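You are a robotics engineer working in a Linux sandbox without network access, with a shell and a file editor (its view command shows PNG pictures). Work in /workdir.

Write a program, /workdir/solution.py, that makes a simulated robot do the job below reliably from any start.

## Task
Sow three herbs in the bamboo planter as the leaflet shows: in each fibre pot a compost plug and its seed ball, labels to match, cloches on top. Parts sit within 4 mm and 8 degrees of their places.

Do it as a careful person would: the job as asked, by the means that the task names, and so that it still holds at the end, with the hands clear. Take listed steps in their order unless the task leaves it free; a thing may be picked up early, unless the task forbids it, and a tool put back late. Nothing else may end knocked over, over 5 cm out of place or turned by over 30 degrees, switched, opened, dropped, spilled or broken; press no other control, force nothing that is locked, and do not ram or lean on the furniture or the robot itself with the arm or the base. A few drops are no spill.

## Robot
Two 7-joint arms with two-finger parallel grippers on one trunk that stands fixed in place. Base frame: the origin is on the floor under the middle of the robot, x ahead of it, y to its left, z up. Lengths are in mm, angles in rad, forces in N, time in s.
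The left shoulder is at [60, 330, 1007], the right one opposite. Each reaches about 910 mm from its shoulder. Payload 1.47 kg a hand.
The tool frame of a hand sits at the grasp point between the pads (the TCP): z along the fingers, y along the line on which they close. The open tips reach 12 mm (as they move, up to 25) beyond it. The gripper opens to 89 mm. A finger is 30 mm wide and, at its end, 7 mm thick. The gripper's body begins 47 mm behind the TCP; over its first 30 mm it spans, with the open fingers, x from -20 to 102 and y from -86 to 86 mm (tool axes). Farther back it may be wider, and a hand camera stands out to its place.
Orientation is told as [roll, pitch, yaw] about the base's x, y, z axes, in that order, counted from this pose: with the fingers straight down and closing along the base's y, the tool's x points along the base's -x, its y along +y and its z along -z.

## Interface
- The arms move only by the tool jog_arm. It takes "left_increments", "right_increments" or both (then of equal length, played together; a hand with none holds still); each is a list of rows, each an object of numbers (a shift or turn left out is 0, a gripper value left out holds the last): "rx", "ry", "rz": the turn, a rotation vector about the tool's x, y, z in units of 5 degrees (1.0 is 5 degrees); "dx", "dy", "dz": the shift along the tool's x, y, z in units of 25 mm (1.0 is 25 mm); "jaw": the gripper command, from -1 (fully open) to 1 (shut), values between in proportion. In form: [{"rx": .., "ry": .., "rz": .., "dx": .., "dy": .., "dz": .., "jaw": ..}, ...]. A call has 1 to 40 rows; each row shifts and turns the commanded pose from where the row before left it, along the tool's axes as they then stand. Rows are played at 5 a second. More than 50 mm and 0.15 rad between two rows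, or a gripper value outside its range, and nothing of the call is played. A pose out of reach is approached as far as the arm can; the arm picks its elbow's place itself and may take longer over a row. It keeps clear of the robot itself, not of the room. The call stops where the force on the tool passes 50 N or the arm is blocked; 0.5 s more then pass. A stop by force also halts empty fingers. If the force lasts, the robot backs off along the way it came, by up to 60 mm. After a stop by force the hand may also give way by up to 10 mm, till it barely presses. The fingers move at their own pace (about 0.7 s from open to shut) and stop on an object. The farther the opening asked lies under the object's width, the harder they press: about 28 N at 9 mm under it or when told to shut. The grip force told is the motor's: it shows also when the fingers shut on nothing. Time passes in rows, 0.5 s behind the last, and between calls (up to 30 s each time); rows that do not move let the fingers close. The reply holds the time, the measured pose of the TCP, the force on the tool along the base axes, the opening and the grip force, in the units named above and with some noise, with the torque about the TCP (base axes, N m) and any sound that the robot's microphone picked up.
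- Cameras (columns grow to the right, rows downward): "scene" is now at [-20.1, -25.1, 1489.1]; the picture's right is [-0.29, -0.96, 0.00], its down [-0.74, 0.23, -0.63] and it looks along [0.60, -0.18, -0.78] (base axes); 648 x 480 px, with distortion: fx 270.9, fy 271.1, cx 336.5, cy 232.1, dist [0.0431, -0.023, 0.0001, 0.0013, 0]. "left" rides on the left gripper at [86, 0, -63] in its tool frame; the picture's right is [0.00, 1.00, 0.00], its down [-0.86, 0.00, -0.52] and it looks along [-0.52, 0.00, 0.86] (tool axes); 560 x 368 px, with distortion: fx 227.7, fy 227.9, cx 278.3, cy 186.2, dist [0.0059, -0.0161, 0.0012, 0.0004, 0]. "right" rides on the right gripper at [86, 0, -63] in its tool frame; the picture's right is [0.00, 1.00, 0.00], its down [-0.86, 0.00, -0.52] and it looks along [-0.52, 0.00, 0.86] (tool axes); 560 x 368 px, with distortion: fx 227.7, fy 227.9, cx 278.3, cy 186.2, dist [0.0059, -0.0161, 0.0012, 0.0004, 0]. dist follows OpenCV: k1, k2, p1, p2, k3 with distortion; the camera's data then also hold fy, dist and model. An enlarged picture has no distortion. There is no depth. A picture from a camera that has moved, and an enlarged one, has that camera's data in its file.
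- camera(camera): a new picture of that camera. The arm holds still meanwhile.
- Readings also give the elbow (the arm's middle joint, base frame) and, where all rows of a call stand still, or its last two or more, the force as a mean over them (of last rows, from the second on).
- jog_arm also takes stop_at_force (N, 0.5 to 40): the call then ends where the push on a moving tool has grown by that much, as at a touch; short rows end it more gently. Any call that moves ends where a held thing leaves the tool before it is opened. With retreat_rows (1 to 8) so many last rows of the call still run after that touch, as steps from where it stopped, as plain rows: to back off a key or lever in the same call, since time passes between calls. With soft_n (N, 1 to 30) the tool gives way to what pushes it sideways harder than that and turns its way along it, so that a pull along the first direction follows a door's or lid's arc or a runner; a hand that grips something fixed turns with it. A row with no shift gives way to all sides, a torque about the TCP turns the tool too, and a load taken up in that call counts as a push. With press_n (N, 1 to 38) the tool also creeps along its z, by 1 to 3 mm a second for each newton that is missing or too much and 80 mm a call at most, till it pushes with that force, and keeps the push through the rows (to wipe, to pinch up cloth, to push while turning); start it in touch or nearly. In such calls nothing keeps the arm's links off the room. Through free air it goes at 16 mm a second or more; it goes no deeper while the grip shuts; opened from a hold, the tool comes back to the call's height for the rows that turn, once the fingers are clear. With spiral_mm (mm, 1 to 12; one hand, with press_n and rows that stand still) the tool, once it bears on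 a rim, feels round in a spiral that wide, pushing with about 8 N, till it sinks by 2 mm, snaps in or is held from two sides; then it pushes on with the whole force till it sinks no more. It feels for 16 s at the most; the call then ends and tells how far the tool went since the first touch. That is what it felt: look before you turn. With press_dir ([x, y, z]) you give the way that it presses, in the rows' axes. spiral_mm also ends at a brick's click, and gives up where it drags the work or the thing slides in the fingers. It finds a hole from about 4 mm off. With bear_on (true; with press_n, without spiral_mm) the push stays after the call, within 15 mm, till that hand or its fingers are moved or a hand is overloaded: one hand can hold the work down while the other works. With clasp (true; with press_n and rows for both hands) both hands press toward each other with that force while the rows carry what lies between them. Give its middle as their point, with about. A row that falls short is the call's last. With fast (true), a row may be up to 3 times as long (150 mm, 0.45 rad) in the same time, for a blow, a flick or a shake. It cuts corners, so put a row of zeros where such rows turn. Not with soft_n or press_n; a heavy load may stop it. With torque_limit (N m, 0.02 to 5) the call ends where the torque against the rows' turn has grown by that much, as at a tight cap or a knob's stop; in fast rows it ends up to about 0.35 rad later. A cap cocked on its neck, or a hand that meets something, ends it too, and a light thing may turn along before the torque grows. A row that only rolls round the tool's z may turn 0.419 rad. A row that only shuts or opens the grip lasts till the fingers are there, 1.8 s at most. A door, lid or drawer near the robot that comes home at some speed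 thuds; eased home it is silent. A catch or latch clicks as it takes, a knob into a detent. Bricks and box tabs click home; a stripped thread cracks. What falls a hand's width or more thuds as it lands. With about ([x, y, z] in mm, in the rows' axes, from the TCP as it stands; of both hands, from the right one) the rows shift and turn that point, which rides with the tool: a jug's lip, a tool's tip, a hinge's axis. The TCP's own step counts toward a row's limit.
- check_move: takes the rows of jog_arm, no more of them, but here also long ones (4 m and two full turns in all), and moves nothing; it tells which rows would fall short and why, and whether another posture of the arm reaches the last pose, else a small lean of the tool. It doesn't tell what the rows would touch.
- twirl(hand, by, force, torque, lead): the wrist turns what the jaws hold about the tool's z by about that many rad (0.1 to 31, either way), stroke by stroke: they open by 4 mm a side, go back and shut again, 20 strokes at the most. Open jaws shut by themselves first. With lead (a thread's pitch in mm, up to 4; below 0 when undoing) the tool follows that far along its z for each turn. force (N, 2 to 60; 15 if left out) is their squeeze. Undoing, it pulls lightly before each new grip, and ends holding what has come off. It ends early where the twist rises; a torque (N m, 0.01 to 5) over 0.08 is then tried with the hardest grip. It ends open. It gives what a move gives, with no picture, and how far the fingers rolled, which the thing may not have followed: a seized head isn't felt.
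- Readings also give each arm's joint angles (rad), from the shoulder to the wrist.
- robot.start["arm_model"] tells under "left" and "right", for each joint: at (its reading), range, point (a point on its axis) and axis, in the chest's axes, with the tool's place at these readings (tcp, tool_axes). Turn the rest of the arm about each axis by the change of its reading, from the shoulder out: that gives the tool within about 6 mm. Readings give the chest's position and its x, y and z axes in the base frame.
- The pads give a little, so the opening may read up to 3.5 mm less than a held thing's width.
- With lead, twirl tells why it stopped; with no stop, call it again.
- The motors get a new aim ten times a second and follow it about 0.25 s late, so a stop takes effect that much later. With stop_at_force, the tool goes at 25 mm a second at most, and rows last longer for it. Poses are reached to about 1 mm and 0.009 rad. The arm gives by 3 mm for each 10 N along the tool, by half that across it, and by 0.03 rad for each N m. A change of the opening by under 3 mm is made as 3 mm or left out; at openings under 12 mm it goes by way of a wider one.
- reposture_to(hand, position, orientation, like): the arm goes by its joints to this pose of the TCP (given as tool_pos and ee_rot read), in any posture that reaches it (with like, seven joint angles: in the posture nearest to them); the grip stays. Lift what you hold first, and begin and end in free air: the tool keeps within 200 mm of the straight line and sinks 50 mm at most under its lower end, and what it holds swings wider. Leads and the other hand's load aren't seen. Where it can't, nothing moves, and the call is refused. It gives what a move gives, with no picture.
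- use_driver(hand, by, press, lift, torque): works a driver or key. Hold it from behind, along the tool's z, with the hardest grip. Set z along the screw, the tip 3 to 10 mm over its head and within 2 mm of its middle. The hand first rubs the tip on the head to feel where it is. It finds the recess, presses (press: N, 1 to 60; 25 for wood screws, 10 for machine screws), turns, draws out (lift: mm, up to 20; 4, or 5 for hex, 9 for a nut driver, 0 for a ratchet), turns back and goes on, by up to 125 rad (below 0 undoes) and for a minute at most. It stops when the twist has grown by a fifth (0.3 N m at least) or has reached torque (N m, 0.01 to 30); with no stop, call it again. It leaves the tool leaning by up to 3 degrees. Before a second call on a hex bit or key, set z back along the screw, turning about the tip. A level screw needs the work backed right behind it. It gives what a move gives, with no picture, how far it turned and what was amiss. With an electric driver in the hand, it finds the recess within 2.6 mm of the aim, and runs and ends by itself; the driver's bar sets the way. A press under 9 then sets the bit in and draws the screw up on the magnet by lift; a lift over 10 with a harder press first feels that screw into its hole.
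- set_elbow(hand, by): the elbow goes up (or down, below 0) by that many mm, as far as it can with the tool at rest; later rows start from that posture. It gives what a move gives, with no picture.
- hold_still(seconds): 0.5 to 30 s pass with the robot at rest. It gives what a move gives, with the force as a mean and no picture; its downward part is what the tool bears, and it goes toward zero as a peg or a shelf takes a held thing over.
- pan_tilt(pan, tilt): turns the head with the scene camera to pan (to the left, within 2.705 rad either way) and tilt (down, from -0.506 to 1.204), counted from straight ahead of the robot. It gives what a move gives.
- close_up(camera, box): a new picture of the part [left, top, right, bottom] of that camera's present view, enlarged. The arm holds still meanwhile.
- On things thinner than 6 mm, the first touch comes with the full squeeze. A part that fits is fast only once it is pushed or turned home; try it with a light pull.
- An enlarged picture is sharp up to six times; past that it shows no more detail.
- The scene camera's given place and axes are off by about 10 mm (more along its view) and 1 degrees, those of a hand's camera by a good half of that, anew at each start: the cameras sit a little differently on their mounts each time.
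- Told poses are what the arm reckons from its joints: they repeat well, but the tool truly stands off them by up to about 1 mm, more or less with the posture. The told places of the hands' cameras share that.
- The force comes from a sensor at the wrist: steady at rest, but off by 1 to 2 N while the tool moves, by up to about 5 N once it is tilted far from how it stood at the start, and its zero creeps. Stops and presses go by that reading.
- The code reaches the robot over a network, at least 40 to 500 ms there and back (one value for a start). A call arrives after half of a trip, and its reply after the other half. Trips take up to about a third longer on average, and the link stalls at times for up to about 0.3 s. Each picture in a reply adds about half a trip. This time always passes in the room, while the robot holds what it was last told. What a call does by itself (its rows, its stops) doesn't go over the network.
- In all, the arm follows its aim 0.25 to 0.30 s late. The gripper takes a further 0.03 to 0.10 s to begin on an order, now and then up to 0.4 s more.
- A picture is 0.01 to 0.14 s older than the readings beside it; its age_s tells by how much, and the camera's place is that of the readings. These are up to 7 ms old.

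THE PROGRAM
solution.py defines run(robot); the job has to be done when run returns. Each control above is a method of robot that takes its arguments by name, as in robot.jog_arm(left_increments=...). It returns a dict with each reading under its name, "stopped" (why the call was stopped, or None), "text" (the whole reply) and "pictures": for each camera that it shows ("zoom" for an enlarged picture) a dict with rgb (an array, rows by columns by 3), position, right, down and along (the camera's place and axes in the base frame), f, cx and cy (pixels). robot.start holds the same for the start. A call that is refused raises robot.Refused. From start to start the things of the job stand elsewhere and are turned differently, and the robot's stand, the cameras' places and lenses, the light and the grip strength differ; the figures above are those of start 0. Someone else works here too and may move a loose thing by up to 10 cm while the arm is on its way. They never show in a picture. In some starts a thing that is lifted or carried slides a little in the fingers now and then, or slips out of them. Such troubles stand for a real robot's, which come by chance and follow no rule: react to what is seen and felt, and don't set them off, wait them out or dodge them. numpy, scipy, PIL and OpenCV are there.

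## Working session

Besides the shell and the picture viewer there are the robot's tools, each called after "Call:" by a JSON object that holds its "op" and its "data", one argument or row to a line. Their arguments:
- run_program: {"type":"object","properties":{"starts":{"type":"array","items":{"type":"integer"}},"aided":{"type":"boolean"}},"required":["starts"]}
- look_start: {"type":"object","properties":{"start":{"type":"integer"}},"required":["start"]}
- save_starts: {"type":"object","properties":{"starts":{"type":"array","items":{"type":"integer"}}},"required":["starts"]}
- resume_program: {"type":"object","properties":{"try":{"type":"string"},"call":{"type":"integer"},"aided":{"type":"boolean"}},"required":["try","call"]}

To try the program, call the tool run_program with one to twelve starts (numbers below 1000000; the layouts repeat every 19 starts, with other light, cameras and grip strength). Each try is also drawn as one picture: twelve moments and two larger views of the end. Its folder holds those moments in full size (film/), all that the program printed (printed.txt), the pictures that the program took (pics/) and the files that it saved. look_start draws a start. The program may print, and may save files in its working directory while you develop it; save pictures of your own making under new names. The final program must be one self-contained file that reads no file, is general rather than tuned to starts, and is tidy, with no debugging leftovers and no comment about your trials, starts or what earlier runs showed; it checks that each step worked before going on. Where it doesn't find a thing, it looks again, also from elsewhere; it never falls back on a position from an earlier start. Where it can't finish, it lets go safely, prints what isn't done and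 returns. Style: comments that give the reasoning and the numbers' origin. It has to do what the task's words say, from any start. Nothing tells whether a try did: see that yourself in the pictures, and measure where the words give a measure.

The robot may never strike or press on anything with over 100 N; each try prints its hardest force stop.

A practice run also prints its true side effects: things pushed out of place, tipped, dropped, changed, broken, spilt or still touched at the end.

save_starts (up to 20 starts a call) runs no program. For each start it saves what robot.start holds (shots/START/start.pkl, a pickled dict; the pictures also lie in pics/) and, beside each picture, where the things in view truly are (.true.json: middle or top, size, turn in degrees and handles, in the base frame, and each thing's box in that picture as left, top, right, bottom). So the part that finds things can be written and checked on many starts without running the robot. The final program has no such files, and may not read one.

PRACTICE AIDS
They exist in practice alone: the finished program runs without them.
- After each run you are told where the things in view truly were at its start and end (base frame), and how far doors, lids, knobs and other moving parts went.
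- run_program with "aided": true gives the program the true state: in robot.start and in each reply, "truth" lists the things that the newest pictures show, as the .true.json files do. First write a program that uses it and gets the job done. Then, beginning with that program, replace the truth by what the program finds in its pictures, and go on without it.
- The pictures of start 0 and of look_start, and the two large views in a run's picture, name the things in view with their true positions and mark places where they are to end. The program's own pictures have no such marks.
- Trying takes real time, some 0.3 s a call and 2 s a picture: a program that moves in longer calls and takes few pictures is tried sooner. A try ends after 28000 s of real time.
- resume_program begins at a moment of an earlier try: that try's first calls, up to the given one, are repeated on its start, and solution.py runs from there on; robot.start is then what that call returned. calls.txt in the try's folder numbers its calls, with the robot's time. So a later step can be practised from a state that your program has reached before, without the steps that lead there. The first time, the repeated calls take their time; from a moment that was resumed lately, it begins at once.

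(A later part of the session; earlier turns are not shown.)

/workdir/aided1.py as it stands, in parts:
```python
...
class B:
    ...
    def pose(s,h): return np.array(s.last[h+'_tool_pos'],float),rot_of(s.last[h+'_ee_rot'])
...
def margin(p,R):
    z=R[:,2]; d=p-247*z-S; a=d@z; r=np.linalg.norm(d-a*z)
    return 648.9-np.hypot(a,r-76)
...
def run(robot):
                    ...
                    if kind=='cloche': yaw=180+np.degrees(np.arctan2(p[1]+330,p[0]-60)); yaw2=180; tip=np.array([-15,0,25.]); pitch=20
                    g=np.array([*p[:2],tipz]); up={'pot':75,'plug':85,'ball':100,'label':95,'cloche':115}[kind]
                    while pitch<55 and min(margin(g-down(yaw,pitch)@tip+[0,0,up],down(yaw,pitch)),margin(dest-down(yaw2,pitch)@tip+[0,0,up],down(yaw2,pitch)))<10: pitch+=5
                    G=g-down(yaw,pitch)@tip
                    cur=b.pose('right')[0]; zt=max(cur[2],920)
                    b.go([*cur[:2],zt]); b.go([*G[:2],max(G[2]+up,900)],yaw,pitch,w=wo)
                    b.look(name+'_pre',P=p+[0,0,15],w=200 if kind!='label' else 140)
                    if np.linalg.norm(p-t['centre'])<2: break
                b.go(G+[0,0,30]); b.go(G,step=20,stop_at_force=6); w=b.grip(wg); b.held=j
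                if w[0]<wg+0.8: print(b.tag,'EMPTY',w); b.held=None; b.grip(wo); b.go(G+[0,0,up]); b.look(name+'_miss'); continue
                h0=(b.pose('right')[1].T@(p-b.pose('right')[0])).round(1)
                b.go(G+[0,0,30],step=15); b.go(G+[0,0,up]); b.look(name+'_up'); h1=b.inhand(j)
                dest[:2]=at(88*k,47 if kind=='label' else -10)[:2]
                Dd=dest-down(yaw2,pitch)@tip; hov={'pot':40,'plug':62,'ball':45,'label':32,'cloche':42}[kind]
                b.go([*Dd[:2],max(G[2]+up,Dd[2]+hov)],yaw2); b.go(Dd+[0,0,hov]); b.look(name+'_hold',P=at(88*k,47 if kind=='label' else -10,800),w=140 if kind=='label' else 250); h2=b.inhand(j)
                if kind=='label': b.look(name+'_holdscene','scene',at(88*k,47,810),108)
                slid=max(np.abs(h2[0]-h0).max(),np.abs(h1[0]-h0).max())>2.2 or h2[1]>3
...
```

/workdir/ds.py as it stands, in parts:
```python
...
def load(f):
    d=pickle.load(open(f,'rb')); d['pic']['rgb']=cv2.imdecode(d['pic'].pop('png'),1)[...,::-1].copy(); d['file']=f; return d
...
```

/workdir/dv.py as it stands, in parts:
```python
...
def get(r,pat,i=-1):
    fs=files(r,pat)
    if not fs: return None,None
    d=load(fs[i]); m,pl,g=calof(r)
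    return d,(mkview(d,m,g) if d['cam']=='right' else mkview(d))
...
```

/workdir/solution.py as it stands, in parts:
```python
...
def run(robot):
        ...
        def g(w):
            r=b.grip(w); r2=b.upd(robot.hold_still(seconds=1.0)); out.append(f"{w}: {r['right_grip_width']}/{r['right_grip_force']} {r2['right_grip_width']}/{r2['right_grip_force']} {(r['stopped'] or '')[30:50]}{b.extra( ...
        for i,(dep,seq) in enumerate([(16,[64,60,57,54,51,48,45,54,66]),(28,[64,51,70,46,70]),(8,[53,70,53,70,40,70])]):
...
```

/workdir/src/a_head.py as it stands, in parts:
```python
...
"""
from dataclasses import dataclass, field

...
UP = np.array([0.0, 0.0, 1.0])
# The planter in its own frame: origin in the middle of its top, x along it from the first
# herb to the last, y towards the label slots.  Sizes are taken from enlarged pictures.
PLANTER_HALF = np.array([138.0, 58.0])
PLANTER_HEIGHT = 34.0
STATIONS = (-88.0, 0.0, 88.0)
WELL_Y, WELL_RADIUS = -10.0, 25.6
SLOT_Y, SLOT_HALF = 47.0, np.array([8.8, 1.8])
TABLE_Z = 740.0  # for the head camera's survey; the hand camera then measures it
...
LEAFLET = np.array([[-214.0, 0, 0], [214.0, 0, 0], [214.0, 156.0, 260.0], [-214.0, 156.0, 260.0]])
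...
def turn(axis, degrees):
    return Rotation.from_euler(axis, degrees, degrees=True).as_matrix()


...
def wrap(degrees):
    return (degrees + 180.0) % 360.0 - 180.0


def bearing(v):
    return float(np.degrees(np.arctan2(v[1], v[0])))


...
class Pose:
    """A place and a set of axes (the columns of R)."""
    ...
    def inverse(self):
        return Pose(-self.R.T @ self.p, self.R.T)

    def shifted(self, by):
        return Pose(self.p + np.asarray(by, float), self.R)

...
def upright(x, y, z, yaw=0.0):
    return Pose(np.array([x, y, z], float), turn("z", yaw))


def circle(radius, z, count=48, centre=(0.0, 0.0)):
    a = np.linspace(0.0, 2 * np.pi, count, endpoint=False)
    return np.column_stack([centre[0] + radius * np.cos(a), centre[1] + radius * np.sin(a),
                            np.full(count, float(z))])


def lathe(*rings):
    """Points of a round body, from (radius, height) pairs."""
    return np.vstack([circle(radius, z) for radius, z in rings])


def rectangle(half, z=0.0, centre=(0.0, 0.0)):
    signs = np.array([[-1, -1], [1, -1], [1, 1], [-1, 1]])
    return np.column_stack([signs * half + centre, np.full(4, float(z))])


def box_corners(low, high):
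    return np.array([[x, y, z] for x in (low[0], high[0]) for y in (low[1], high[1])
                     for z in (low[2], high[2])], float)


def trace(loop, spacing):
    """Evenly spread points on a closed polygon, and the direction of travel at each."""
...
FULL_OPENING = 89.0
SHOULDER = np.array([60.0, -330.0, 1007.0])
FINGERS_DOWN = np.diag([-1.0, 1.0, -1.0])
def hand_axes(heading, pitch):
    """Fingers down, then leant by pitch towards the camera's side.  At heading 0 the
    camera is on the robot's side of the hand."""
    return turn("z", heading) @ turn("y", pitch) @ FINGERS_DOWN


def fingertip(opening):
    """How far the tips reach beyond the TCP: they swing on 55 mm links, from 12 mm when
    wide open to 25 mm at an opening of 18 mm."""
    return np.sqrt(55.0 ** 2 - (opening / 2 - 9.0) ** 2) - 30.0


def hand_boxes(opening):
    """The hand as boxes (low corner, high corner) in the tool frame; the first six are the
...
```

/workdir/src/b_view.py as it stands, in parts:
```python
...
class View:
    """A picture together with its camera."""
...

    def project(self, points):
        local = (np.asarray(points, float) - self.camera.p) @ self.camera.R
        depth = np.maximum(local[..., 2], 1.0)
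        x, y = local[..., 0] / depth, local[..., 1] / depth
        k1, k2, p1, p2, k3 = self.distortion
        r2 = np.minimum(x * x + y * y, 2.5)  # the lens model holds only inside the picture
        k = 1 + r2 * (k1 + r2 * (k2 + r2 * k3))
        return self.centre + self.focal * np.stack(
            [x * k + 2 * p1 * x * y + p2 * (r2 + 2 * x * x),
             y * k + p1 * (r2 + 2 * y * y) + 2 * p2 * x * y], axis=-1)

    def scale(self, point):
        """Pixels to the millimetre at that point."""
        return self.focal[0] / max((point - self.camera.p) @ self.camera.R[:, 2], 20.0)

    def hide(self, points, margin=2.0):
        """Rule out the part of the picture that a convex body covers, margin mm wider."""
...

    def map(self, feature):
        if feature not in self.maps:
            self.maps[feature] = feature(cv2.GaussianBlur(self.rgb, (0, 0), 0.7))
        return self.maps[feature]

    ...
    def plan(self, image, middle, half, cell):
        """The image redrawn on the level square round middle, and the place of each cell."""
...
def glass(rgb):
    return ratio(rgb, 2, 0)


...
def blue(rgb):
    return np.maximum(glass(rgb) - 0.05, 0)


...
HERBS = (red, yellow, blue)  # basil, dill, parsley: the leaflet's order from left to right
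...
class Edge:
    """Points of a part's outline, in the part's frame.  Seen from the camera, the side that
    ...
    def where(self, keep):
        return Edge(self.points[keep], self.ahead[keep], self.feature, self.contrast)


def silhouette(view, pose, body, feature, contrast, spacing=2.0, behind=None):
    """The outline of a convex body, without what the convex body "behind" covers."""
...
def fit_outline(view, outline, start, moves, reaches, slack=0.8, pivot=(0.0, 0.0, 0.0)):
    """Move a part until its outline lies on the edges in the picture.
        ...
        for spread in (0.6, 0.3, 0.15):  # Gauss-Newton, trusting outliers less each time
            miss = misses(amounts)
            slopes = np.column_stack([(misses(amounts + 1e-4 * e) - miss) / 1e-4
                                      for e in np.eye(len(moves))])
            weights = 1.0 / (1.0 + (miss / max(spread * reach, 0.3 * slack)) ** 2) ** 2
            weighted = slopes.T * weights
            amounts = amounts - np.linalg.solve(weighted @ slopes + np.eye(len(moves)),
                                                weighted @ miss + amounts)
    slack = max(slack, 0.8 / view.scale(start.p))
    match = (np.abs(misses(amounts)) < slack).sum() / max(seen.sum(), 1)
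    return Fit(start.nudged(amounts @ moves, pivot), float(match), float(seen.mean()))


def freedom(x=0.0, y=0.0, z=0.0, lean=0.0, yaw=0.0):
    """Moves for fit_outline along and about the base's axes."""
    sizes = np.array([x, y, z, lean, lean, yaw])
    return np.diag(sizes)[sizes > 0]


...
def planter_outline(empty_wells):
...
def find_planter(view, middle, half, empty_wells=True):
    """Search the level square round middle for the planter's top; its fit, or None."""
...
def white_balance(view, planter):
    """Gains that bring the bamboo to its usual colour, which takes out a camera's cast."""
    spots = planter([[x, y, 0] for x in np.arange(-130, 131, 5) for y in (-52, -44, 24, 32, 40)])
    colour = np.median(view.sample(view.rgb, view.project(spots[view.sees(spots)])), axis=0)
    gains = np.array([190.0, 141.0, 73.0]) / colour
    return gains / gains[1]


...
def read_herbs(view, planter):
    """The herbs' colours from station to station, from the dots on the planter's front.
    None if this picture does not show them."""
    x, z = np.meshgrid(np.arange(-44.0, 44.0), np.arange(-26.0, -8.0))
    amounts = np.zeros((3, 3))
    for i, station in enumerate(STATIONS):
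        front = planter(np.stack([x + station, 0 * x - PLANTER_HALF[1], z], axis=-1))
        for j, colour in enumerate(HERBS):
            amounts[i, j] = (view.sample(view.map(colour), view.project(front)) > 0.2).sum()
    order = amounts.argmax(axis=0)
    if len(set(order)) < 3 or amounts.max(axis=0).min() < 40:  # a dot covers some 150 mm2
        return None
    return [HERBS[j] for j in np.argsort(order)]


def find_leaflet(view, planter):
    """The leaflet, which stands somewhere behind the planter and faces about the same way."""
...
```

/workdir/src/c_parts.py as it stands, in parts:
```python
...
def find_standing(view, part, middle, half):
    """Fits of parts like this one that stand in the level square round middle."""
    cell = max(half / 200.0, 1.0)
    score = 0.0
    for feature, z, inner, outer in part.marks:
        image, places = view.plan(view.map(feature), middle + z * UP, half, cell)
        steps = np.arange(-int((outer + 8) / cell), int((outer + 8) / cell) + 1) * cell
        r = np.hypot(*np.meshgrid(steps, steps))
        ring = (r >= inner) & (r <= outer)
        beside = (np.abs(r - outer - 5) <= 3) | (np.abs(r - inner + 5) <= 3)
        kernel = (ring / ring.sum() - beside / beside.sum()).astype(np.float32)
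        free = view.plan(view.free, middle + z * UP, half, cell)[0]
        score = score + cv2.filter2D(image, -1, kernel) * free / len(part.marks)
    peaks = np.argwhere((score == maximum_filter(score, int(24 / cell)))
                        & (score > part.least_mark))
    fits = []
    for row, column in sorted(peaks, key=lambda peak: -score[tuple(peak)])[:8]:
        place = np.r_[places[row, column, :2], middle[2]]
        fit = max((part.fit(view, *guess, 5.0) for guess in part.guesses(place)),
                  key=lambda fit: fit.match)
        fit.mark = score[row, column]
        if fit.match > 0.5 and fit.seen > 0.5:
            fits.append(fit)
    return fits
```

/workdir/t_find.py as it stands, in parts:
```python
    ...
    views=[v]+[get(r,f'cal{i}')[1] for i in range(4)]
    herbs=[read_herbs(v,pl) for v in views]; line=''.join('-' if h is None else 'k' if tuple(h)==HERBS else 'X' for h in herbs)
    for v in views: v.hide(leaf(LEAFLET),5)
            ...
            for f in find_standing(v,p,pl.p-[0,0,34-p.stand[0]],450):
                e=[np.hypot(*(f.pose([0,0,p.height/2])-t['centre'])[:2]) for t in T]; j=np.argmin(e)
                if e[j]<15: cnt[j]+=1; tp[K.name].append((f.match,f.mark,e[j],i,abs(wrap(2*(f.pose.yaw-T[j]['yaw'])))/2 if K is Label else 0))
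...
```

View /workdir/m0.png

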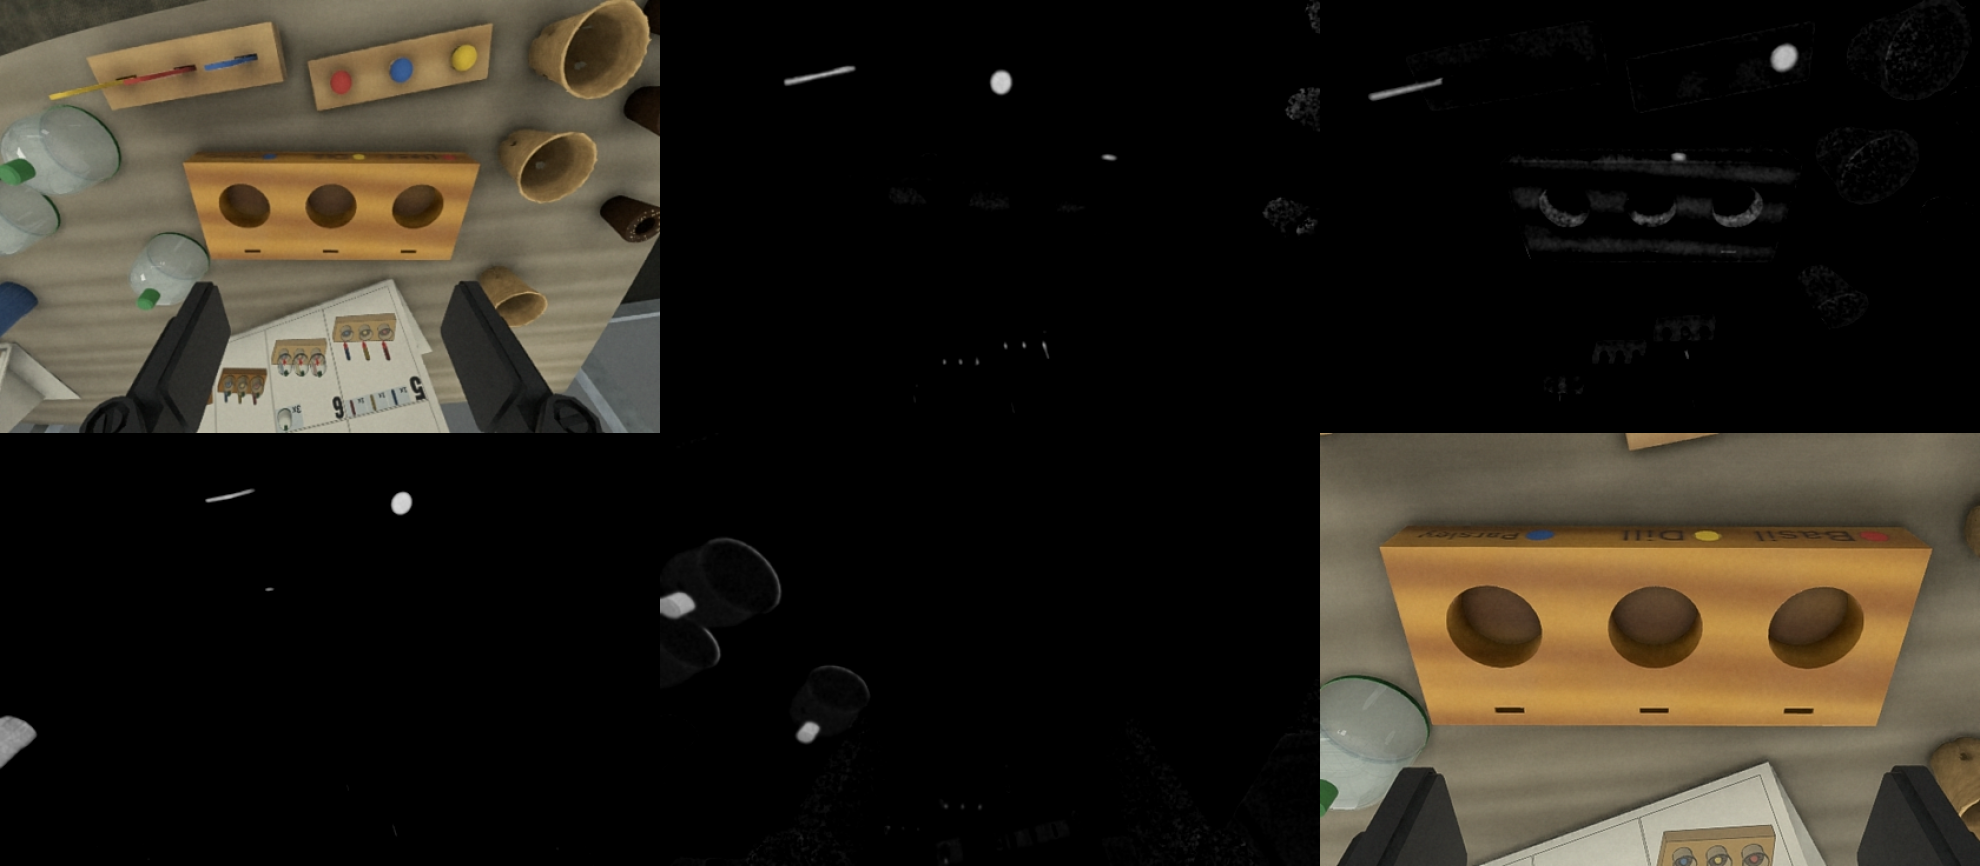

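```bash
cd /workdir && python - <<'E'
s=open('src/b_view.py').read()
s=s.replace("np.maximum(glass(rgb) - 0.05, 0)","np.maximum(glass(rgb) + 0.1, 0)").replace("0.8 / view.scale(start.p)","1.1 / view.scale(start.p)")
s=s.replace("> 0.2).sum()\n","> 0.2).sum()\n")
open('src/b_view.py','w').write(s)
s=open('src/c_parts.py').read()
a=s.index("        ring = (r >= inner)"); b=s.index("    peaks = ")
s=s[:a]+'''        free = view.plan(view.free, middle + z * UP, half, cell)[0]
        means, shown = [], 1.0
        for area in ((r >= inner) & (r <= outer),
                     (np.abs(r - outer - 5) <= 3) | (np.abs(r - inner + 5) <= 3)):
            kernel = (area / area.sum()).astype(np.float32)
            share = cv2.filter2D(free, -1, kernel)
            means.append(cv2.filter2D(image * free, -1, kernel) / np.maximum(share, 0.01))
            shown = shown * (share > 0.6)
        score = score + shown * (means[0] - means[1]) / len(part.marks)
'''+s[b:]
open('src/c_parts.py','w').write(s)
s=open('t_find.py').read()
s=s.replace("herbs=[read_herbs(v,pl) for v in views]","herbs=[read_herbs(get(r,f'cal{i}_z')[1],pl) for i in range(4)]")
s=s.replace("                e=[np.hypot","                if np.hypot(*(f.pose.p-SHOULDER)[:2])>950: continue\n                e=[np.hypot")
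open('t_find.py','w').write(s)
E
python t_find.py
```

```text
t2 k--- 455 014 221 5 4 4 5 4 5
t3 k--- 453 120 141 5 3 4 7 4 5
t4 k--- 355 123 232 5 4 5 5 3 5
t6 k--- 552 042 231 5 4 5 6 5 5
t1 k--- 355 002 331 5 3 4 5 4 5
t5 k--- 354 024 321 5 4 4 5 4 5
t7 k--- 453 134 322 5 5 5 5 3 6
t8 k--- 555 233 322 5 4 5 4 4 6
t9 k--- 145 013 222 5 4 5 4 4 5
10 k--- 354 121 222 5 4 4 5 3 5
11 k--- 455 030 340 5 5 5 5 4 6
12 k--- 552 023 231 5 5 5 6 3 6
13 k--- 155 120 242 5 3 4 6 4 5
14 k--- 552 002 022 5 5 4 7 6 5
15 k--- 355 323 222 5 4 5 6 4 5
16 k--- 255 121 220 5 4 5 4 3 7
127.13201236724854
fibre pot 199 pct 0,5,50,95,100
 [[0.51 0.62 0.85 0.93 0.98]
 [0.18 0.23 0.35 0.47 0.56]
 [0.26 1.03 2.37 4.9  6.89]
 [0.   0.   0.   0.   0.  ]]
 FP 0
compost plug 77 pct 0,5,50,95,100
 [[0.64 0.77 0.97 1.   1.  ]
 [0.5  0.61 0.69 0.86 0.89]
 [0.66 0.93 2.37 5.2  9.14]
 [0.   0.   0.   0.   0.  ]]
 FP 0
cloche 98 pct 0,5,50,95,100
 [[0.58 0.68 0.84 0.94 0.97]
 [0.12 0.16 0.17 0.19 0.21]
 [0.17 0.67 1.73 3.17 6.37]
 [0.   0.   0.   0.   0.  ]]
 FP 0
seed ball 218 pct 0,5,50,95,100
 [[0.53 0.56 1.   1.   1.  ]
 [0.22 0.23 0.29 0.43 0.47]
 [0.06 0.25 1.22 2.47 3.36]
 [0.   0.   0.   0.   0.  ]]
 FP 74
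[[   0.76    0.18  327.46    4.    238.58 -136.95    8.  ]
 [   0.76    0.17  284.83    3.    108.02 -174.62    3.  ]
 [   0.73    0.15  139.97    4.    100.81 -156.58    8.  ]
 [   0.73    0.18  293.41    3.    116.03 -190.55   13.  ]
 [   0.7     0.14  146.23    4.     52.38 -150.91   11.  ]
 [   0.7     0.15  130.83    4.     72.98 -153.5     6.  ]]
label 233 pct 0,5,50,95,100
 [[ 0.51  0.69  0.96  1.    1.  ]
 [ 0.04  0.07  0.13  0.22  0.27]
 [ 0.11  0.38  1.56  9.74 14.89]
 [ 0.06  0.35  4.06 26.05 89.12]]
 FP 127
[[   1.      0.03  497.08    1.   -394.12  126.55   13.  ]
 [   0.97    0.16  122.49    1.     16.43 -183.74    2.  ]
 [   0.95    0.03  466.58    1.   -369.06  109.09   13.  ]
 [   0.77    0.09   19.54    0.     46.06 -164.1    13.  ]
 [   0.75    0.32  127.67    1.    -31.47 -167.84    8.  ]
 [   0.75    0.16   21.91    0.     66.01 -123.4     1.  ]]
```

```bash
cd /workdir && python - <<'E'
s=open('src/a_head.py').read()
s=s.replace("from dataclasses import dataclass, field","import copy\nfrom dataclasses import dataclass, field")
s+='''

def clearance(tool, boxes, points):
    """The least distance from boxes that ride with the tool to any of the points."""
    local = tool.inverse()(points)[:, None]
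    low, high = np.array(boxes).transpose(1, 0, 2)
    return float(np.linalg.norm(np.maximum(np.maximum(low - local, local - high), 0), axis=2).min())


@dataclass
class Stance:
    """A pose of the hand with its fingers closing along a level line."""
    p: np.ndarray
    heading: float
    pitch: float = 0.0

    def __post_init__(self):
        # The last joint cannot swing the camera past the side of the shoulder.  Counting
        # headings from there makes each turn take the way round that is open.
        self.outward = bearing(self.p - SHOULDER)
        self.heading = self.outward + (self.heading - self.outward) % 360.0

    @classmethod
    def of(cls, pose):
        return cls(pose.p, bearing(pose.R[:, 1]) - 90.0,
                   float(np.degrees(np.arctan2(pose.R[2, 0], -pose.R[2, 2]))))

    @property
    def pose(self):
        return Pose(self.p, hand_axes(self.heading, self.pitch))

    def raised(self, by):
        return Stance(self.p + by * UP, self.heading, self.pitch)

    def spare_reach(self):
        """How much farther the arm could stretch.  From the arm's model: 649 mm from the
        shoulder to a wrist joint that lies 247 mm behind the TCP and 76 mm off its axis."""
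        if abs(self.heading - self.outward - 180.0) > 150.0:
            return -np.inf
        axis = self.pose.R[:, 2]
        wrist = self.p - 247.0 * axis - SHOULDER
        along = wrist @ axis
        return 649.0 - np.hypot(along, np.linalg.norm(wrist - along * axis) - 76.0)

    def steps_to(self, goal, pace):
        """Stances on the straight way, at most pace mm and 7 degrees apart."""
        shift, swing, tip = goal.p - self.p, goal.heading - self.heading, goal.pitch - self.pitch
        count = int(max(np.linalg.norm(shift) / pace, np.hypot(swing, tip) / 7.0)) + 1
        return [Stance(self.p + t * shift, self.heading + t * swing, self.pitch + t * tip)
                for t in np.arange(1, count + 1) / count]
'''
open('src/a_head.py','w').write(s)

s=open('src/b_view.py').read()
s=s.replace('''    def map(self, feature):''','''    def without(self, bodies):
        """The same picture with those bodies ruled out as well."""
        view = copy.copy(self)
        view.free = self.free.copy()
        for points in bodies:
            view.hide(points)
        return view

    def map(self, feature):''')
open('src/b_view.py','w').write(s)
E
cat > src/c_parts.py <<'E'


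# ---------------------------------------------------------------------------- the parts

class Part:
    """A part of the kit.  Its frame starts in the middle of its foot, with z up its axis.
    The shapes were fitted to enlarged pictures of the parts."""
    name = ""
    body = None       # points whose convex hull holds the part
    stand = 0.0       # height of its foot over the table, as the kit is laid out
    marks = ()        # (feature, height, inner and outer radius) of rings that stand out
    least_mark = 0.0  # how clearly they do so at the least
    least_match = 0.6

    seat = (WELL_Y, 0.0)  # y and z of its foot in the planter's frame, once in place
    buried = 0.0          # so much of it is out of sight there
    entry = 0.0           # from this height over the seat on, something surrounds it
    drop = 0.0            # it is let go this high over the seat

    jaws = ()        # openings: to come down round it, to hold it, to let it go
    width = 0.0      # where it is gripped
    pinch = 0.0      # height of the fingertips on it
    room = 1.0       # how much lower a corner of pitched fingers may reach

    def __init__(self, colour=None, pose=None):
        self.colour, self.pose = colour, pose
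        self.station = None  # index of the station that it sits at
        self.sunk = 0.0      # so much of it, from the foot up, is out of sight now

    def __str__(self):
        return f"{self.colour.__name__} {self.name}" if self.colour else self.name

    @property
    def height(self):
        return self.body[:, 2].max()

    @property
    def middle(self):
        return self.pose([0.0, 0.0, self.height / 2])

    def edges(self, view, pose):
        raise NotImplementedError

    def outline(self, view, pose):
        return [edge.where(edge.points[:, 2] >= self.sunk) for edge in self.edges(view, pose)]

    def fit(self, view, start, moves, reach, pivot=None):
        """Fit it near start, searching reach mm wide at first and 1 mm at last."""
        reaches = np.geomspace(reach, 1.0, 2 + int(np.log2(reach) * 1.3))
        return fit_outline(view, self.outline, start, moves, reaches,
                           pivot=(0.0, 0.0, self.sunk if pivot is None else pivot))

    def fit_standing(self, view, place, reach):
        return self.fit(view, upright(*place), freedom(10, 10, 0.5), reach)

    def headings(self, pose):
        """Headings of the hand at which the fingers fit it."""
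        return np.arange(0.0, 360.0, 15.0) + pose.yaw

    def grip(self, pitch):
        """Its pose in the tool frame when it is taken upright at that pitch.  Its axis runs
        through the middle of the fingertips, or nearer to their low corner if that would
        reach too deep."""
        aside = min(0.0, self.room / max(np.sin(np.radians(pitch)), 1e-6) - 15.0)
        axes = hand_axes(0.0, pitch).T
        return Pose(np.array([aside, 0.0, fingertip(self.width)]) - self.pinch * axes[:, 2], axes)


class Pot(Part):
    name = "fibre pot"
    wall, rim = lathe((20.0, 0), (29.0, 55)), lathe((32.0, 56.2), (31.5, 57.8))
    body = np.vstack([wall, rim])
    marks, least_mark = ((light, 57.5, 29.0, 32.0),), 0.10
    seat, buried, entry = (WELL_Y, -26.0), 34.0, 26.0
    # The pot gives 1 mm to the newton and cracks under a full squeeze: this holds with 5 N.
    jaws, width, pinch, room = (78.0, 53.0, 70.0), 58.0, 42.0, 8.0

    def edges(self, view, pose):
        lip = Edge(*trace(circle(29.8, 57.8, 96)[::-1], 2.0), bright, 0.2)
        eye = pose.inverse()(view.camera.p)
        # The lip shows against the shaded inside only on the camera's side.
        return [silhouette(view, pose, self.rim, bright, 0.12, behind=self.wall),
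                silhouette(view, pose, self.wall, bright, 0.10, behind=self.rim),
                lip.where((lip.points[:, :2] @ eye[:2] > 0) & (eye[2] > self.height))]


class Plug(Part):
    name = "compost plug"
    body = lathe((15.1, 0), (22.5, 40.8), (21.0, 43))
    marks, least_mark = ((dark, 43.0, 0.0, 21.0),), 0.35
    # The fingers do not fit into the pot beside it: they stop 1 mm over the rim.
    seat, buried, entry, drop = (WELL_Y, -23.0), 36.0, 55.0, 19.0
    jaws, width, pinch = (60.0, 40.0, 52.0), 44.0, 37.0

    def edges(self, view, pose):
        eye = pose.inverse()(view.camera.p)
        shape = silhouette(view, pose, self.body, dark, 0.2)
        if self.sunk:  # in the pot, a black gap borders it on the camera's side
            shape = shape.where(shape.points[:, :2] @ eye[:2] < 0)
        hole = Edge(*trace(circle(10.4, 41.0, 96), 1.5), dark, 0.15)
        return [shape, hole] if eye[2] > 80.0 else [shape]


class Ball(Part):
    name = "seed ball"
    body = lathe(*[(9 * np.sin(a), 9 - 9 * np.cos(a)) for a in np.linspace(0.01, np.pi, 13)])
    stand, least_mark, least_match = 12.0, 0.15, 0.8
    # The fingers stop 1 mm over the plug, and the ball falls into its hollow.
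    seat, buried, entry, drop = (WELL_Y, 8.0), 8.0, 24.0, 8.0
    jaws, width, pinch = (34.0, 13.0, 24.0), 17.0, 5.0

    @property
    def marks(self):
        return ((self.colour, 9.0, 0.0, 9.0),)

    def edges(self, view, pose):
        return [silhouette(view, pose, self.body, self.colour, 0.05, 1.0)]


class Label(Part):
    name = "label"
    body = np.array([[x, y, z] for y in (-1.1, 1.1) for x, z in
                     [(8 * np.cos(a), 85 + 8 * np.sin(a)) for a in np.linspace(0, np.pi, 9)]
                     + [(side, z) for side in (-8, 8) for z in (9, 35, 60)] + [(-2.5, 0), (2.5, 0)]])
    stand, least_mark = 8.0, 0.06
    seat, buried, entry = (SLOT_Y, -26.0), 24.0, 26.0
    jaws, width, pinch, room = (20.0, 0.0, 16.0), 2.0, 73.0, 15.0

    def __init__(self, colour=None, pose=None):
        super().__init__(colour, pose)
        self.sunk = self.buried  # the holder's slots are as deep as the planter's

    @property
    def marks(self):
        return [(self.colour, z, 0.0, 4.0) for z in (30.0, 45.0, 70.0, 88.0)]

    def edges(self, view, pose):
        return [silhouette(view, pose, self.body, self.colour, 0.04)]

    def fit_standing(self, view, place, reach):
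        return max((self.fit(view, upright(*place, yaw), freedom(10, 10, 0.5, 2, 20), reach)
                    for yaw in range(0, 180, 30)), key=lambda fit: fit.match)

    def headings(self, pose):
        return np.array([0.0, 180.0]) + pose.yaw  # by its faces, which are printed alike


class Cloche(Part):
    name = "cloche"
    knob = lathe((8.8, 65.6), (8.8, 79.2), (7.8, 80))
    dome = lathe((39.1, 0), *[(37.7 * np.cos(a), 31.6 + 34.2 * np.sin(a))
                              for a in np.radians(np.arange(0, 80, 10))])
    body = np.vstack([knob, dome])
    marks, least_mark = ((green, 76.0, 0.0, 9.0),), 0.06
    entry = 32.0
    jaws, width, pinch, room = (44.0, 10.0, 40.0), 17.0, 67.0, 1.0

    def edges(self, view, pose):
        return [silhouette(view, pose, self.knob, green, 0.05, 1.0),
                silhouette(view, pose, self.dome, glass, 0.025, 3.0, behind=self.knob)]


def find_standing(view, part, middle, half):
    """Fits of parts like this one that stand in the level square round middle."""
    cell = max(half / 200.0, 1.0)
    score = 0.0
    for feature, z, inner, outer in part.marks:
        image, places = view.plan(view.map(feature), middle + z * UP, half, cell)
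        free = view.plan(view.free, middle + z * UP, half, cell)[0]
        steps = np.arange(-int((outer + 8) / cell), int((outer + 8) / cell) + 1) * cell
        r = np.hypot(*np.meshgrid(steps, steps))
        means, shown = [], 1.0
        for area in ((r >= inner) & (r <= outer),
                     (np.abs(r - outer - 5) <= 3) | (np.abs(r - inner + 5) <= 3)):
            kernel = (area / area.sum()).astype(np.float32)
            share = cv2.filter2D(free, -1, kernel)
            means.append(cv2.filter2D(image * free, -1, kernel) / np.maximum(share, 0.01))
            shown = shown * (share > 0.6)
        score = score + shown * (means[0] - means[1]) / len(part.marks)
    peaks = np.argwhere((score == maximum_filter(score, int(24 / cell)))
                        & (score > part.least_mark))
    fits = [part.fit_standing(view, np.r_[places[row, column, :2], middle[2]], 5.0)
            for row, column in sorted(peaks, key=lambda peak: -score[tuple(peak)])[:8]]
    return [fit for fit in fits if fit.match > part.least_match and fit.seen > 0.5]
E
cat > src/d_arm.py <<'E'


# ---------------------------------------------------------------------------- the robot

class Setback(Exception):
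    """A step did not work; the job may go on after a new look."""


def read_pose(reply, hand):
    return Pose(np.array(reply[f"{hand}_tool_pos"], float),
                Rotation.from_euler("xyz", reply[f"{hand}_ee_rot"]).as_matrix() @ FINGERS_DOWN)


def rows_through(start, poses):
    """Rows for jog_arm, in its units of 25 mm and 5 degrees."""
    rows = []
    for before, pose in zip([start] + poses, poses):
        step = before.inverse() @ pose
        values = np.r_[step.p / 25.0, Rotation.from_matrix(step.R).as_rotvec(degrees=True) / 5.0]
        rows.append(dict(zip(("dx", "dy", "dz", "rx", "ry", "rz"), values.tolist())))
    return rows


class Arm:
    """The right arm, its gripper and its camera."""

    def __init__(self, robot):
        self.robot = robot
        self.read(robot.start)
        self.lens = View(robot.start["pictures"]["right"])
        self.camera_in_tool = self.tool.inverse() @ self.lens.told
        self.mount, self.gains = None, 1.0  # set by the calibration
        self.load, self.grip = None, None   # the part in the hand and its pose there

    def read(self, reply):
        self.tool = read_pose(reply, "right")
        self.opening = reply["right_grip_width"]
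        return reply.get("stopped")

    @property
    def stance(self):
        return Stance.of(self.tool)

    def take_home_posture(self):
        """Elbow up and wrist unflipped, off to the right where the head sees past the arm.
        From this posture all of the table is reached without a change of branch."""
        self.read(self.robot.reposture_to(
            hand="right", position=[400.0, -560.0, 1100.0], orientation=[0.0, 0.0, 1.05],
            like=[-1.0, -0.2, 0.4, 1.9, 0.1, 1.5, 1.5]))

    def set_jaws(self, opening):
        self.read(self.robot.jog_arm(
            right_increments=[{"jaw": float(1.0 - 2.0 * opening / FULL_OPENING)}]))

    def still_holds(self):
        """Empty fingers go to the opening asked.  A label is too thin to tell this way."""
        return self.opening > self.load.jaws[1] + 0.8 or self.load.width < 6.0

    def move(self, *goals, pace=40.0, touch=None):
        """Go straight from goal to goal and come to rest.  With touch, stop at that force.
        Returns whether the way was free."""
        poses = [step.pose for start, goal in zip((self.stance,) + goals, goals)
                 for step in start.steps_to(goal, pace)]
        poses += poses[-1:] * 2
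        limit = {} if touch is None else {"stop_at_force": touch}
        while poses:
            stopped = self.read(self.robot.jog_arm(
                right_increments=rows_through(self.tool, poses[:40]), **limit))
            if stopped:
                if self.load and not self.still_holds():
                    raise Setback(f"the {self.load} slipped out of the fingers")
                return False
            poses = poses[40:]
        return True

    def settle_at(self, goal, within=0.4):
        """Move to goal and take out what the arm falls short by."""
        aim = goal
        for _ in range(4):
            if not self.move(aim):
                raise Setback("the hand was stopped on its way")
            miss = goal.p - self.tool.p
            if np.linalg.norm(miss) < within:
                return
        if np.linalg.norm(miss) > 3.0:
            raise Setback("the hand did not get to its place")

    def look(self, at=None, span=None):
        """A picture from the hand: all of its view, or span mm of it round a point."""
        if at is None:
            picture = self.robot.camera(camera="right")["pictures"]["right"]
        else:
            self.lens.camera = self.tool @ self.camera_in_tool @ (self.mount or Pose(np.zeros(3)))
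            picture = close_up(self.robot, "right", self.lens, at, span)
        view = View(picture, self.mount, self.gains)
        self.tool = view.told @ self.camera_in_tool.inverse()
        for box in hand_boxes(self.opening)[:6]:
            view.hide(self.tool(box_corners(*box)), 2.0 if self.mount else 7.0)
        return view


def close_up(robot, camera, view, at, span):
    """An enlarged picture of what lies within span mm round a point of that camera's view."""
    size = view.size * np.clip(span * view.scale(at) / view.size[0], 1 / 6, 1.0)
    corner = np.clip(view.project(at) - size / 2, 0, view.size - size)
    box = [int(v) for v in np.r_[corner, corner + size]]
    return robot.close_up(camera=camera, box=box)["pictures"]["zoom"]


def park_left_arm(robot):
    """Straight out to its own side, at a height where nothing stands."""
    start = read_pose(robot.start, "left")
    goal = np.array([400.0, 330.0, 1100.0])
    count = int(np.linalg.norm(goal - start.p) / 40.0) + 1
    poses = [start.shifted((goal - start.p) * (i + 1) / count) for i in range(count)]
    robot.jog_arm(left_increments=rows_through(start, poses))
E
cat > src/e_job.py <<'E'


# ---------------------------------------------------------------------------- the table

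def grid(corners, spacing):
    """Points all over the parallelogram with those four corners."""
    a, b = corners[1] - corners[0], corners[3] - corners[0]
    s, t = np.meshgrid(*[np.linspace(0, 1, int(np.linalg.norm(v) / spacing) + 2) for v in (a, b)])
    return corners[0] + s.reshape(-1, 1) * a + t.reshape(-1, 1) * b


class Table:
    """What is known to stand on the table."""

    def __init__(self, planter):
        self.planter = planter
        self.leaflet = None
        self.herbs = list(HERBS)
        self.parts = []

    @property
    def z(self):
        return self.planter.p[2] - PLANTER_HEIGHT

    def seat(self, part, station):
        return self.planter @ upright(STATIONS[station], *part.seat)

    def placed(self, kind, station):
        return next((p for p in self.parts if type(p) is kind and p.station == station), None)

    def loose(self, kind, colour):
        return [p for p in self.parts
                if type(p) is kind and p.colour is colour and p.station is None]

    def kit(self):
        """(kind, colour, count) of all the parts."""
        return ([(kind, None, 3) for kind in (Pot, Plug, Cloche)]
                + [(kind, colour, 1) for kind in (Ball, Label) for colour in HERBS])

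    def obstacles(self, without=()):
        clouds = [self.planter(grid(rectangle(PLANTER_HALF), 12.0))]
        clouds += [p.pose(p.body[::1 + len(p.body) // 60]) for p in self.parts if p not in without]
        if self.leaflet:
            clouds.append(self.leaflet(grid(LEAFLET, 16.0)))
        return np.vstack(clouds)

    def remeasure_planter(self, view, load=None):
        """Where the planter stands as this picture shows it.  That follows it if it has been
        pushed, and takes out the error of the arm's posture.  Returns whether it was seen."""
        view = view.without([p.pose(p.body) for p in self.parts])
        empty = not any(p.station is not None for p in self.parts)
        fit = fit_outline(view, planter_outline(empty), self.planter, freedom(2, 2, yaw=1),
                          (5, 3, 1.5, 1))
        if fit.match < 0.5:
            return False
        shift = fit.pose @ self.planter.inverse()
        for part in self.parts:
            if part.station is not None:
                part.pose = shift @ part.pose
        self.planter = fit.pose
        return True

    def floor(self, part, place):
        """How high the foot of such a part is when it stands at that place."""
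        x, y = self.planter.inverse()(place)[:2]
        if abs(x) > PLANTER_HALF[0] or abs(y) > PLANTER_HALF[1]:
            return self.z + part.stand
        if min(np.hypot(x - station, y - part.seat[0]) for station in STATIONS) < 7.0:
            return self.planter.p[2] + part.seat[1]
        return self.planter.p[2]

    def notice(self, views, kind, colour, count):
        """Search the pictures for the parts of one kind that are not in place yet."""
        sample = kind(colour)
        done = [p for p in self.parts
                if type(p) is kind and p.colour is colour and p.station is not None]
        levels = {self.z + sample.stand: 560.0}
        if done or self.loose(kind, colour) == [] and kind in (Pot, Plug, Cloche):
            levels.setdefault(self.planter.p[2], 150.0)
            levels.setdefault(self.planter.p[2] + sample.seat[1], 150.0)
        sightings = []
        for view in views:
            if self.leaflet:
                view = view.without([self.leaflet(LEAFLET)])
            for z, half in levels.items():
                for fit in find_standing(view, sample, np.r_[self.planter.p[:2], z], half):
                    place = fit.pose.p
                    if (abs(self.floor(sample, place) - z) < 1.0
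                            and np.linalg.norm(place - SHOULDER) < 1020.0
                            and all(np.linalg.norm((place - p.pose.p)[:2]) > 25.0 for p in done)):
                        sightings.append((fit.match ** 4 * view.scale(place), fit.pose))
        # A place counts by all the sightings near it, and the sharpest of those tells the pose.
        found = []
        while sightings and len(found) < count - len(done):
            near = np.array([[np.linalg.norm((a.p - b.p)[:2]) < 20.0 for _, a in sightings]
                             for _, b in sightings])
            group = near[np.argmax(near @ [weight for weight, _ in sightings])]
            found.append(kind(colour, max((s for s, member in zip(sightings, group) if member),
                                          key=lambda s: s[0])[1]))
            sightings = [s for s, member in zip(sightings, group) if not member]
        for part in self.loose(kind, colour):  # keep those that are merely out of view
            self.parts.remove(part)
            if len(found) < count - len(done) and all(
                    np.linalg.norm(part.pose.p - other.pose.p) > 40.0 for other in found):
                found.append(part)
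        self.parts += found


# ---------------------------------------------------------------------------- the job

class Sower:
    # Where the hand looks from: x, y and z in the planter's frame, heading against the
    # planter's, pitch.  Each shows the planter and, beyond it, one side of the table.  The
    # four headings and the two pitches set the camera's mount apart from the planter's place.
    LOOKOUTS = ((0, -70, 176, 90, 0), (-110, -30, 190, 180, 20), (0, -50, 226, 270, 25),
                (20, -50, 200, 340, 0))

    def __init__(self, robot):
        self.robot = robot
        self.arm = Arm(robot)
        self.table = None

    # ---- finding things

    def lookouts(self):
        planter = self.table.planter
        for x, y, z, heading, pitch in self.LOOKOUTS:
            stance = Stance(planter([x, y, z]), planter.yaw + heading, pitch)
            stance.heading = min(stance.heading, stance.outward + 325.0)
            yield stance

    def look_from_head(self):
        """The head's picture and the planter in it.  The head turns if it is not in view."""
        ahead = np.array([600.0, -100.0, TABLE_Z + PLANTER_HEIGHT])
        for pan in (None, -0.3, 0.2, -0.8):
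            if pan is not None:
                self.robot.pan_tilt(pan=pan, tilt=0.85)
            wide = View(self.robot.camera(camera="scene")["pictures"]["scene"])
            near = View(close_up(self.robot, "scene", wide, ahead + [0, -100, 0], 1000.0))
            fit = find_planter(near, ahead, 500.0) or find_planter(wide, ahead, 500.0)
            if fit:
                return wide, near, fit.pose
        raise Setback("the planter is nowhere to be seen")

    def survey(self):
        """Find the planter, calibrate the hand camera on it, and find everything else."""
        arm = self.arm
        wide, near, rough = self.look_from_head()
        table = self.table = Table(upright(*rough.p[:2], TABLE_Z + PLANTER_HEIGHT, rough.yaw))
        table.leaflet = find_leaflet(wide, rough)
        sightings, close, views = [], [], [near]
        for stance in list(self.lookouts()):
            self.travel(stance, margin=40.0)
            view = arm.look(table.planter.p, 360.0)
            fit = find_planter(view, table.planter.p, 220.0)
            if fit:
                fit = fit_outline(view, planter_outline(True), fit.pose, freedom(5, 5, 5, 1, 1),
                                  (1.5, 1.0, 1.0))
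                sightings.append((view.told, view.told.inverse() @ fit.pose))
                close.append(view)
            views.append(arm.look())
        if len(sightings) < 3:
            raise Setback("the hand camera does not find the planter")
        arm.mount, table.planter, misfit = solve_mount(sightings)
        if misfit.max() > 5.0:
            raise Setback("the planter moved while it was being measured")
        for view in close + views[1:]:
            view.camera = view.told @ arm.mount
        for view in (wide, near):
            view.camera = table.planter @ rough.inverse() @ view.told
        arm.gains = white_balance(close[0], table.planter)
        for view in close + views:
            view.rebalance(white_balance(near, table.planter) if view is near else arm.gains)
        table.leaflet = find_leaflet(wide, table.planter)
        table.herbs = next(filter(None, (read_herbs(v, table.planter) for v in close)), table.herbs)
        for entry in table.kit():
            table.notice(views, *entry)

    def search(self, kind, colour):
        """A loose part of that kind: one that is known, else one seen from here or from the
        lookouts."""
        count = 1 if colour else 3
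        for stance in (None, self.arm.stance.raised(60.0), *self.lookouts()):
            if self.table.loose(kind, colour):
                break
            if stance is not None:
                if stance.spare_reach() < 5.0:
                    continue
                self.travel(stance)
            self.table.notice([self.arm.look()], kind, colour, count)
        if not self.table.loose(kind, colour):
            raise Setback(f"no {kind(colour)} is to be seen")
        return self.table.loose(kind, colour)

    # ---- planning

    def travel(self, goal, margin=12.0):
        """Up, across and down, no higher than it takes to clear everything by margin."""
        arm, start = self.arm, self.arm.stance
        if np.linalg.norm(goal.p - start.p) + 2 * abs(goal.heading - start.heading) > 12.0:
            boxes = hand_boxes(arm.opening)
            if arm.load:
                held = arm.grip(arm.load.body)
                boxes.append((held.min(axis=0), held.max(axis=0)))
            points = self.table.obstacles([arm.load])
            for z in max(start.p[2], goal.p[2]) + np.arange(0.0, 200.0, 10.0):
                up, over = start.raised(z - start.p[2]), goal.raised(z - goal.p[2])
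                if all(clearance(step.pose, boxes, points) > margin
                       for step in [up] + up.steps_to(over, 20.0)):
                    break
            else:
                raise Setback("there is no free way")
            if not arm.move(up, up, over, over, goal, pace=30.0 if arm.load else 45.0):
                raise Setback("the hand was stopped on its way")
        if np.linalg.norm(goal.p - arm.tool.p) > 1.0:
            arm.settle_at(goal, 1.0)

    @staticmethod
    def stance_for(foot, grip, heading):
        """The stance that holds a part upright with its foot there."""
        pitch = float(np.degrees(np.arctan2(grip.R[0, 2], -grip.R[2, 2])))
        return Stance(foot - hand_axes(heading, pitch) @ grip.p, heading, pitch)

    def best_stance(self, part, pose, grip, opening, rise, points):
        """(cost, stance) of the best heading to hold the part there and to rise with it.
        With the camera over the planter's far end the hand sees along all of it."""
        options = []
        for heading in part.headings(pose):
            stance = self.stance_for(pose.p, grip, heading)
            if min(stance.spare_reach(), stance.raised(rise).spare_reach()) < 10.0:
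                continue
            room = clearance(stance.pose, hand_boxes(opening), points)
            if room > 1.0:
                options.append((4.0 * max(0.0, 12.0 - room)
                                + 0.05 * abs(wrap(heading - self.table.planter.yaw - 180.0)), stance))
        return min(options, key=lambda option: option[0], default=(np.inf, None))

    def plan(self, part, station):
        """The grip, and the headings to take and to put the part.  The hand pitches only as
        far as the reach or the neighbours call for."""
        table = self.table
        seat = table.seat(part, station).shifted(part.drop * UP)
        at_pick = table.obstacles([part])
        at_seat = table.obstacles([part] + [p for p in table.parts
                                            if part.drop and p.station == station])
        carry = table.planter.p[2] + (95.0 if isinstance(part, (Cloche, Label)) else 50.0)
        options = []
        for pitch in range(0, 60, 5):
            grip = part.grip(pitch)
            take = self.best_stance(part, part.pose, grip, part.jaws[0], carry - part.pose.p[2],
                                    at_pick)
            put = self.best_stance(part, seat, grip, part.jaws[2], carry - seat.p[2], at_seat)
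            options.append((0.5 * pitch + take[0] + put[0], grip, take[1], put[1]))
            if min(option[0] for option in options) < 0.5 * pitch:
                break
        cost, grip, take, put = min(options, key=lambda option: option[0])
        if cost == np.inf:
            raise Setback(f"the hand cannot get at the {part}")
        return grip, take.heading, put.heading

    # ---- taking and putting

    def take(self, part, station):
        """Grip the part; returns the heading at which to put it."""
        arm, table = self.arm, self.table
        arm.set_jaws(part.jaws[0])
        moved = np.inf
        for _ in range(8):  # until two looks in a row show it at the same place
            if moved > 8.0:
                grip, heading, put_heading = self.plan(part, station)
            if isinstance(part, Label):
                heading += wrap(2 * (part.pose.yaw - heading)) / 2
            self.travel(self.stance_for(part.pose.p, grip, heading)
                        .raised(part.height - part.pinch + 18.0))
            view = arm.look(part.middle, 150.0)
            fit = part.fit_standing(view, part.pose.p, 6.0)
            if fit.match < part.least_match:
                fit = max(find_standing(view, part, part.pose.p, 60.0), default=None,
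                          key=lambda fit: -np.linalg.norm(fit.pose.p - part.pose.p))
            if fit is None:
                table.parts.remove(part)
                raise Setback(f"the {part} is not where it was")
            spots = [[0.0, 0.0, part.pinch]]
            moved = np.linalg.norm(fit.pose(spots) - part.pose(spots))
            if isinstance(part, Label):
                moved += 0.2 * abs(wrap(2 * (fit.pose.yaw - heading)) / 2)
            part.pose = fit.pose
            if moved < 1.5:
                break
        else:
            raise Setback(f"the {part} does not stay still")

        pinch = part.pose([0.0, 0.0, part.pinch])
        grasp = self.stance_for(pinch - part.pinch * UP, grip, heading)
        arm.move(grasp, pace=6.0, touch=4.0)
        if arm.tool.p[2] > grasp.p[2] + 2.5:
            raise Setback(f"the fingers met something on the way down to the {part}")
        if isinstance(part, Pot):
            arm.set_jaws(part.width + 7.0)  # a short last stroke does not hit the thin wall
        arm.set_jaws(part.jaws[1])
        standing = Pose(pinch - part.pinch * UP, turn("z", heading))
        arm.load, arm.grip = part, arm.tool.inverse() @ standing
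        part.station, part.sunk = None, 0.0
        if not arm.still_holds() or arm.opening > part.width + 5.0:
            raise Setback(f"the fingers did not close on the {part}")
        arm.move(arm.stance.raised(34.0), pace=12.0)
        return put_heading

    def measure_load(self, view):
        """The pads keep the part between them, but it may have slid or turned there."""
        arm, part = self.arm, self.arm.load
        across = arm.tool.R[:, 1]
        ahead, zero = np.cross(across, UP), np.zeros(3)
        moves = [np.r_[3.0 * ahead, zero], np.r_[3.0 * across, zero], np.r_[2.0 * UP, zero],
                 np.r_[zero, 3.0 * across], np.r_[zero, 0.5 * ahead]]
        if isinstance(part, Ball):
            moves = moves[:3]
        for reach in (3.0, 10.0):
            fit = part.fit(view, arm.tool @ arm.grip, moves, reach, part.pinch)
            if fit.match > 0.55:
                part.pose, arm.grip = fit.pose, arm.tool.inverse() @ fit.pose
                return
        raise Setback(f"the {part} is not in the fingers as it should be")

    def target(self, part, station):
        """Where the foot goes: a plug into the middle of its pot, a ball into its plug's."""
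        seat = self.table.seat(part, station).p
        under = self.table.placed({Plug: Pot, Ball: Plug}.get(type(part)), station)
        return seat if under is None else np.r_[under.pose([0, 0, under.height])[:2], seat[2]]

    def line_up(self, part, station, heading, aside):
        """Hold the part just over its way in, by a picture that shows both it and the planter.
        Returns the stance that would seat it."""
        arm, table = self.arm, self.table
        lift = part.entry + 7.0
        for look in range(6):
            if isinstance(part, Label):
                heading += wrap(2 * (table.planter.yaw - heading)) / 2
            seated = self.stance_for(self.target(part, station) + aside, arm.grip, heading)
            hover = seated.raised(lift)
            miss = hover.pose(arm.grip.p) - arm.tool(arm.grip.p)
            if look == 0:
                self.travel(hover)
            elif np.linalg.norm(miss[:2]) < 0.4 and abs(hover.pitch - arm.stance.pitch) < 1.5:
                break
            else:
                arm.settle_at(hover)
            view = arm.look(self.target(part, station) + (lift + 8.0) * UP, 210.0)
            self.measure_load(view)
            if not table.remeasure_planter(view):
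                raise Setback("the planter is not where it was")
        return seated

    def put(self, part, station, heading):
        arm = self.arm
        # A label has 0.8 mm of play in its slot: if it lands beside it, feel to either side.
        for aside in (0.0, 0.0, 0.7, -0.7, 1.4, -1.4):
            seated = self.line_up(part, station, heading, aside * self.table.planter.R[:, 1])
            goal = seated.raised(part.drop)
            arm.move(goal, pace=4.0, touch=3.0)
            if arm.tool.p[2] < goal.p[2] + (12.0 if isinstance(part, Label) else 3.5):
                break
            arm.move(seated.raised(part.entry + 7.0), pace=12.0)
        else:
            raise Setback(f"the {part} does not go into its place")
        arm.set_jaws(part.jaws[2])
        arm.load = None
        part.pose, part.sunk = self.table.seat(part, station), part.buried
        arm.move(arm.stance.raised(max(part.height - part.pinch + 22.0, 45.0)), pace=15.0)

    def inspect(self, part, station):
        """Measure the part at its station; how far it sits from its place, in mm."""
        table = self.table
        view = self.arm.look(part.middle, 210.0)
        table.remeasure_planter(view)
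        seat = table.seat(part, station)
        moves = freedom(4, 4, 0.5, 0.0 if isinstance(part, Ball) else 2.0)
        fit = part.fit(view, seat, moves, 6.0)
        if fit.match < 0.5:
            table.parts.remove(part)
            raise Setback(f"the {part} is not in its place")
        part.pose = fit.pose
        return np.linalg.norm((part.middle - seat.p)[:2]) + max(0.0, fit.pose.tilt - 5.0)

    def let_go(self):
        """After a setback: set down what the hand holds, open it and rise clear."""
        arm, part = self.arm, self.arm.load
        if part is not None:
            arm.load = None
            self.table.parts.remove(part)
            if arm.opening > part.jaws[1] + 0.8 or isinstance(part, Label):
                foot = (arm.tool @ arm.grip).p[2]
                arm.move(arm.stance.raised(self.table.z - foot), pace=4.0, touch=3.0)
            arm.set_jaws(part.jaws[2])
        top = self.table.planter.p[2] + 120.0
        if arm.tool.p[2] < top:
            arm.move(arm.stance.raised(top - arm.tool.p[2]), pace=15.0)

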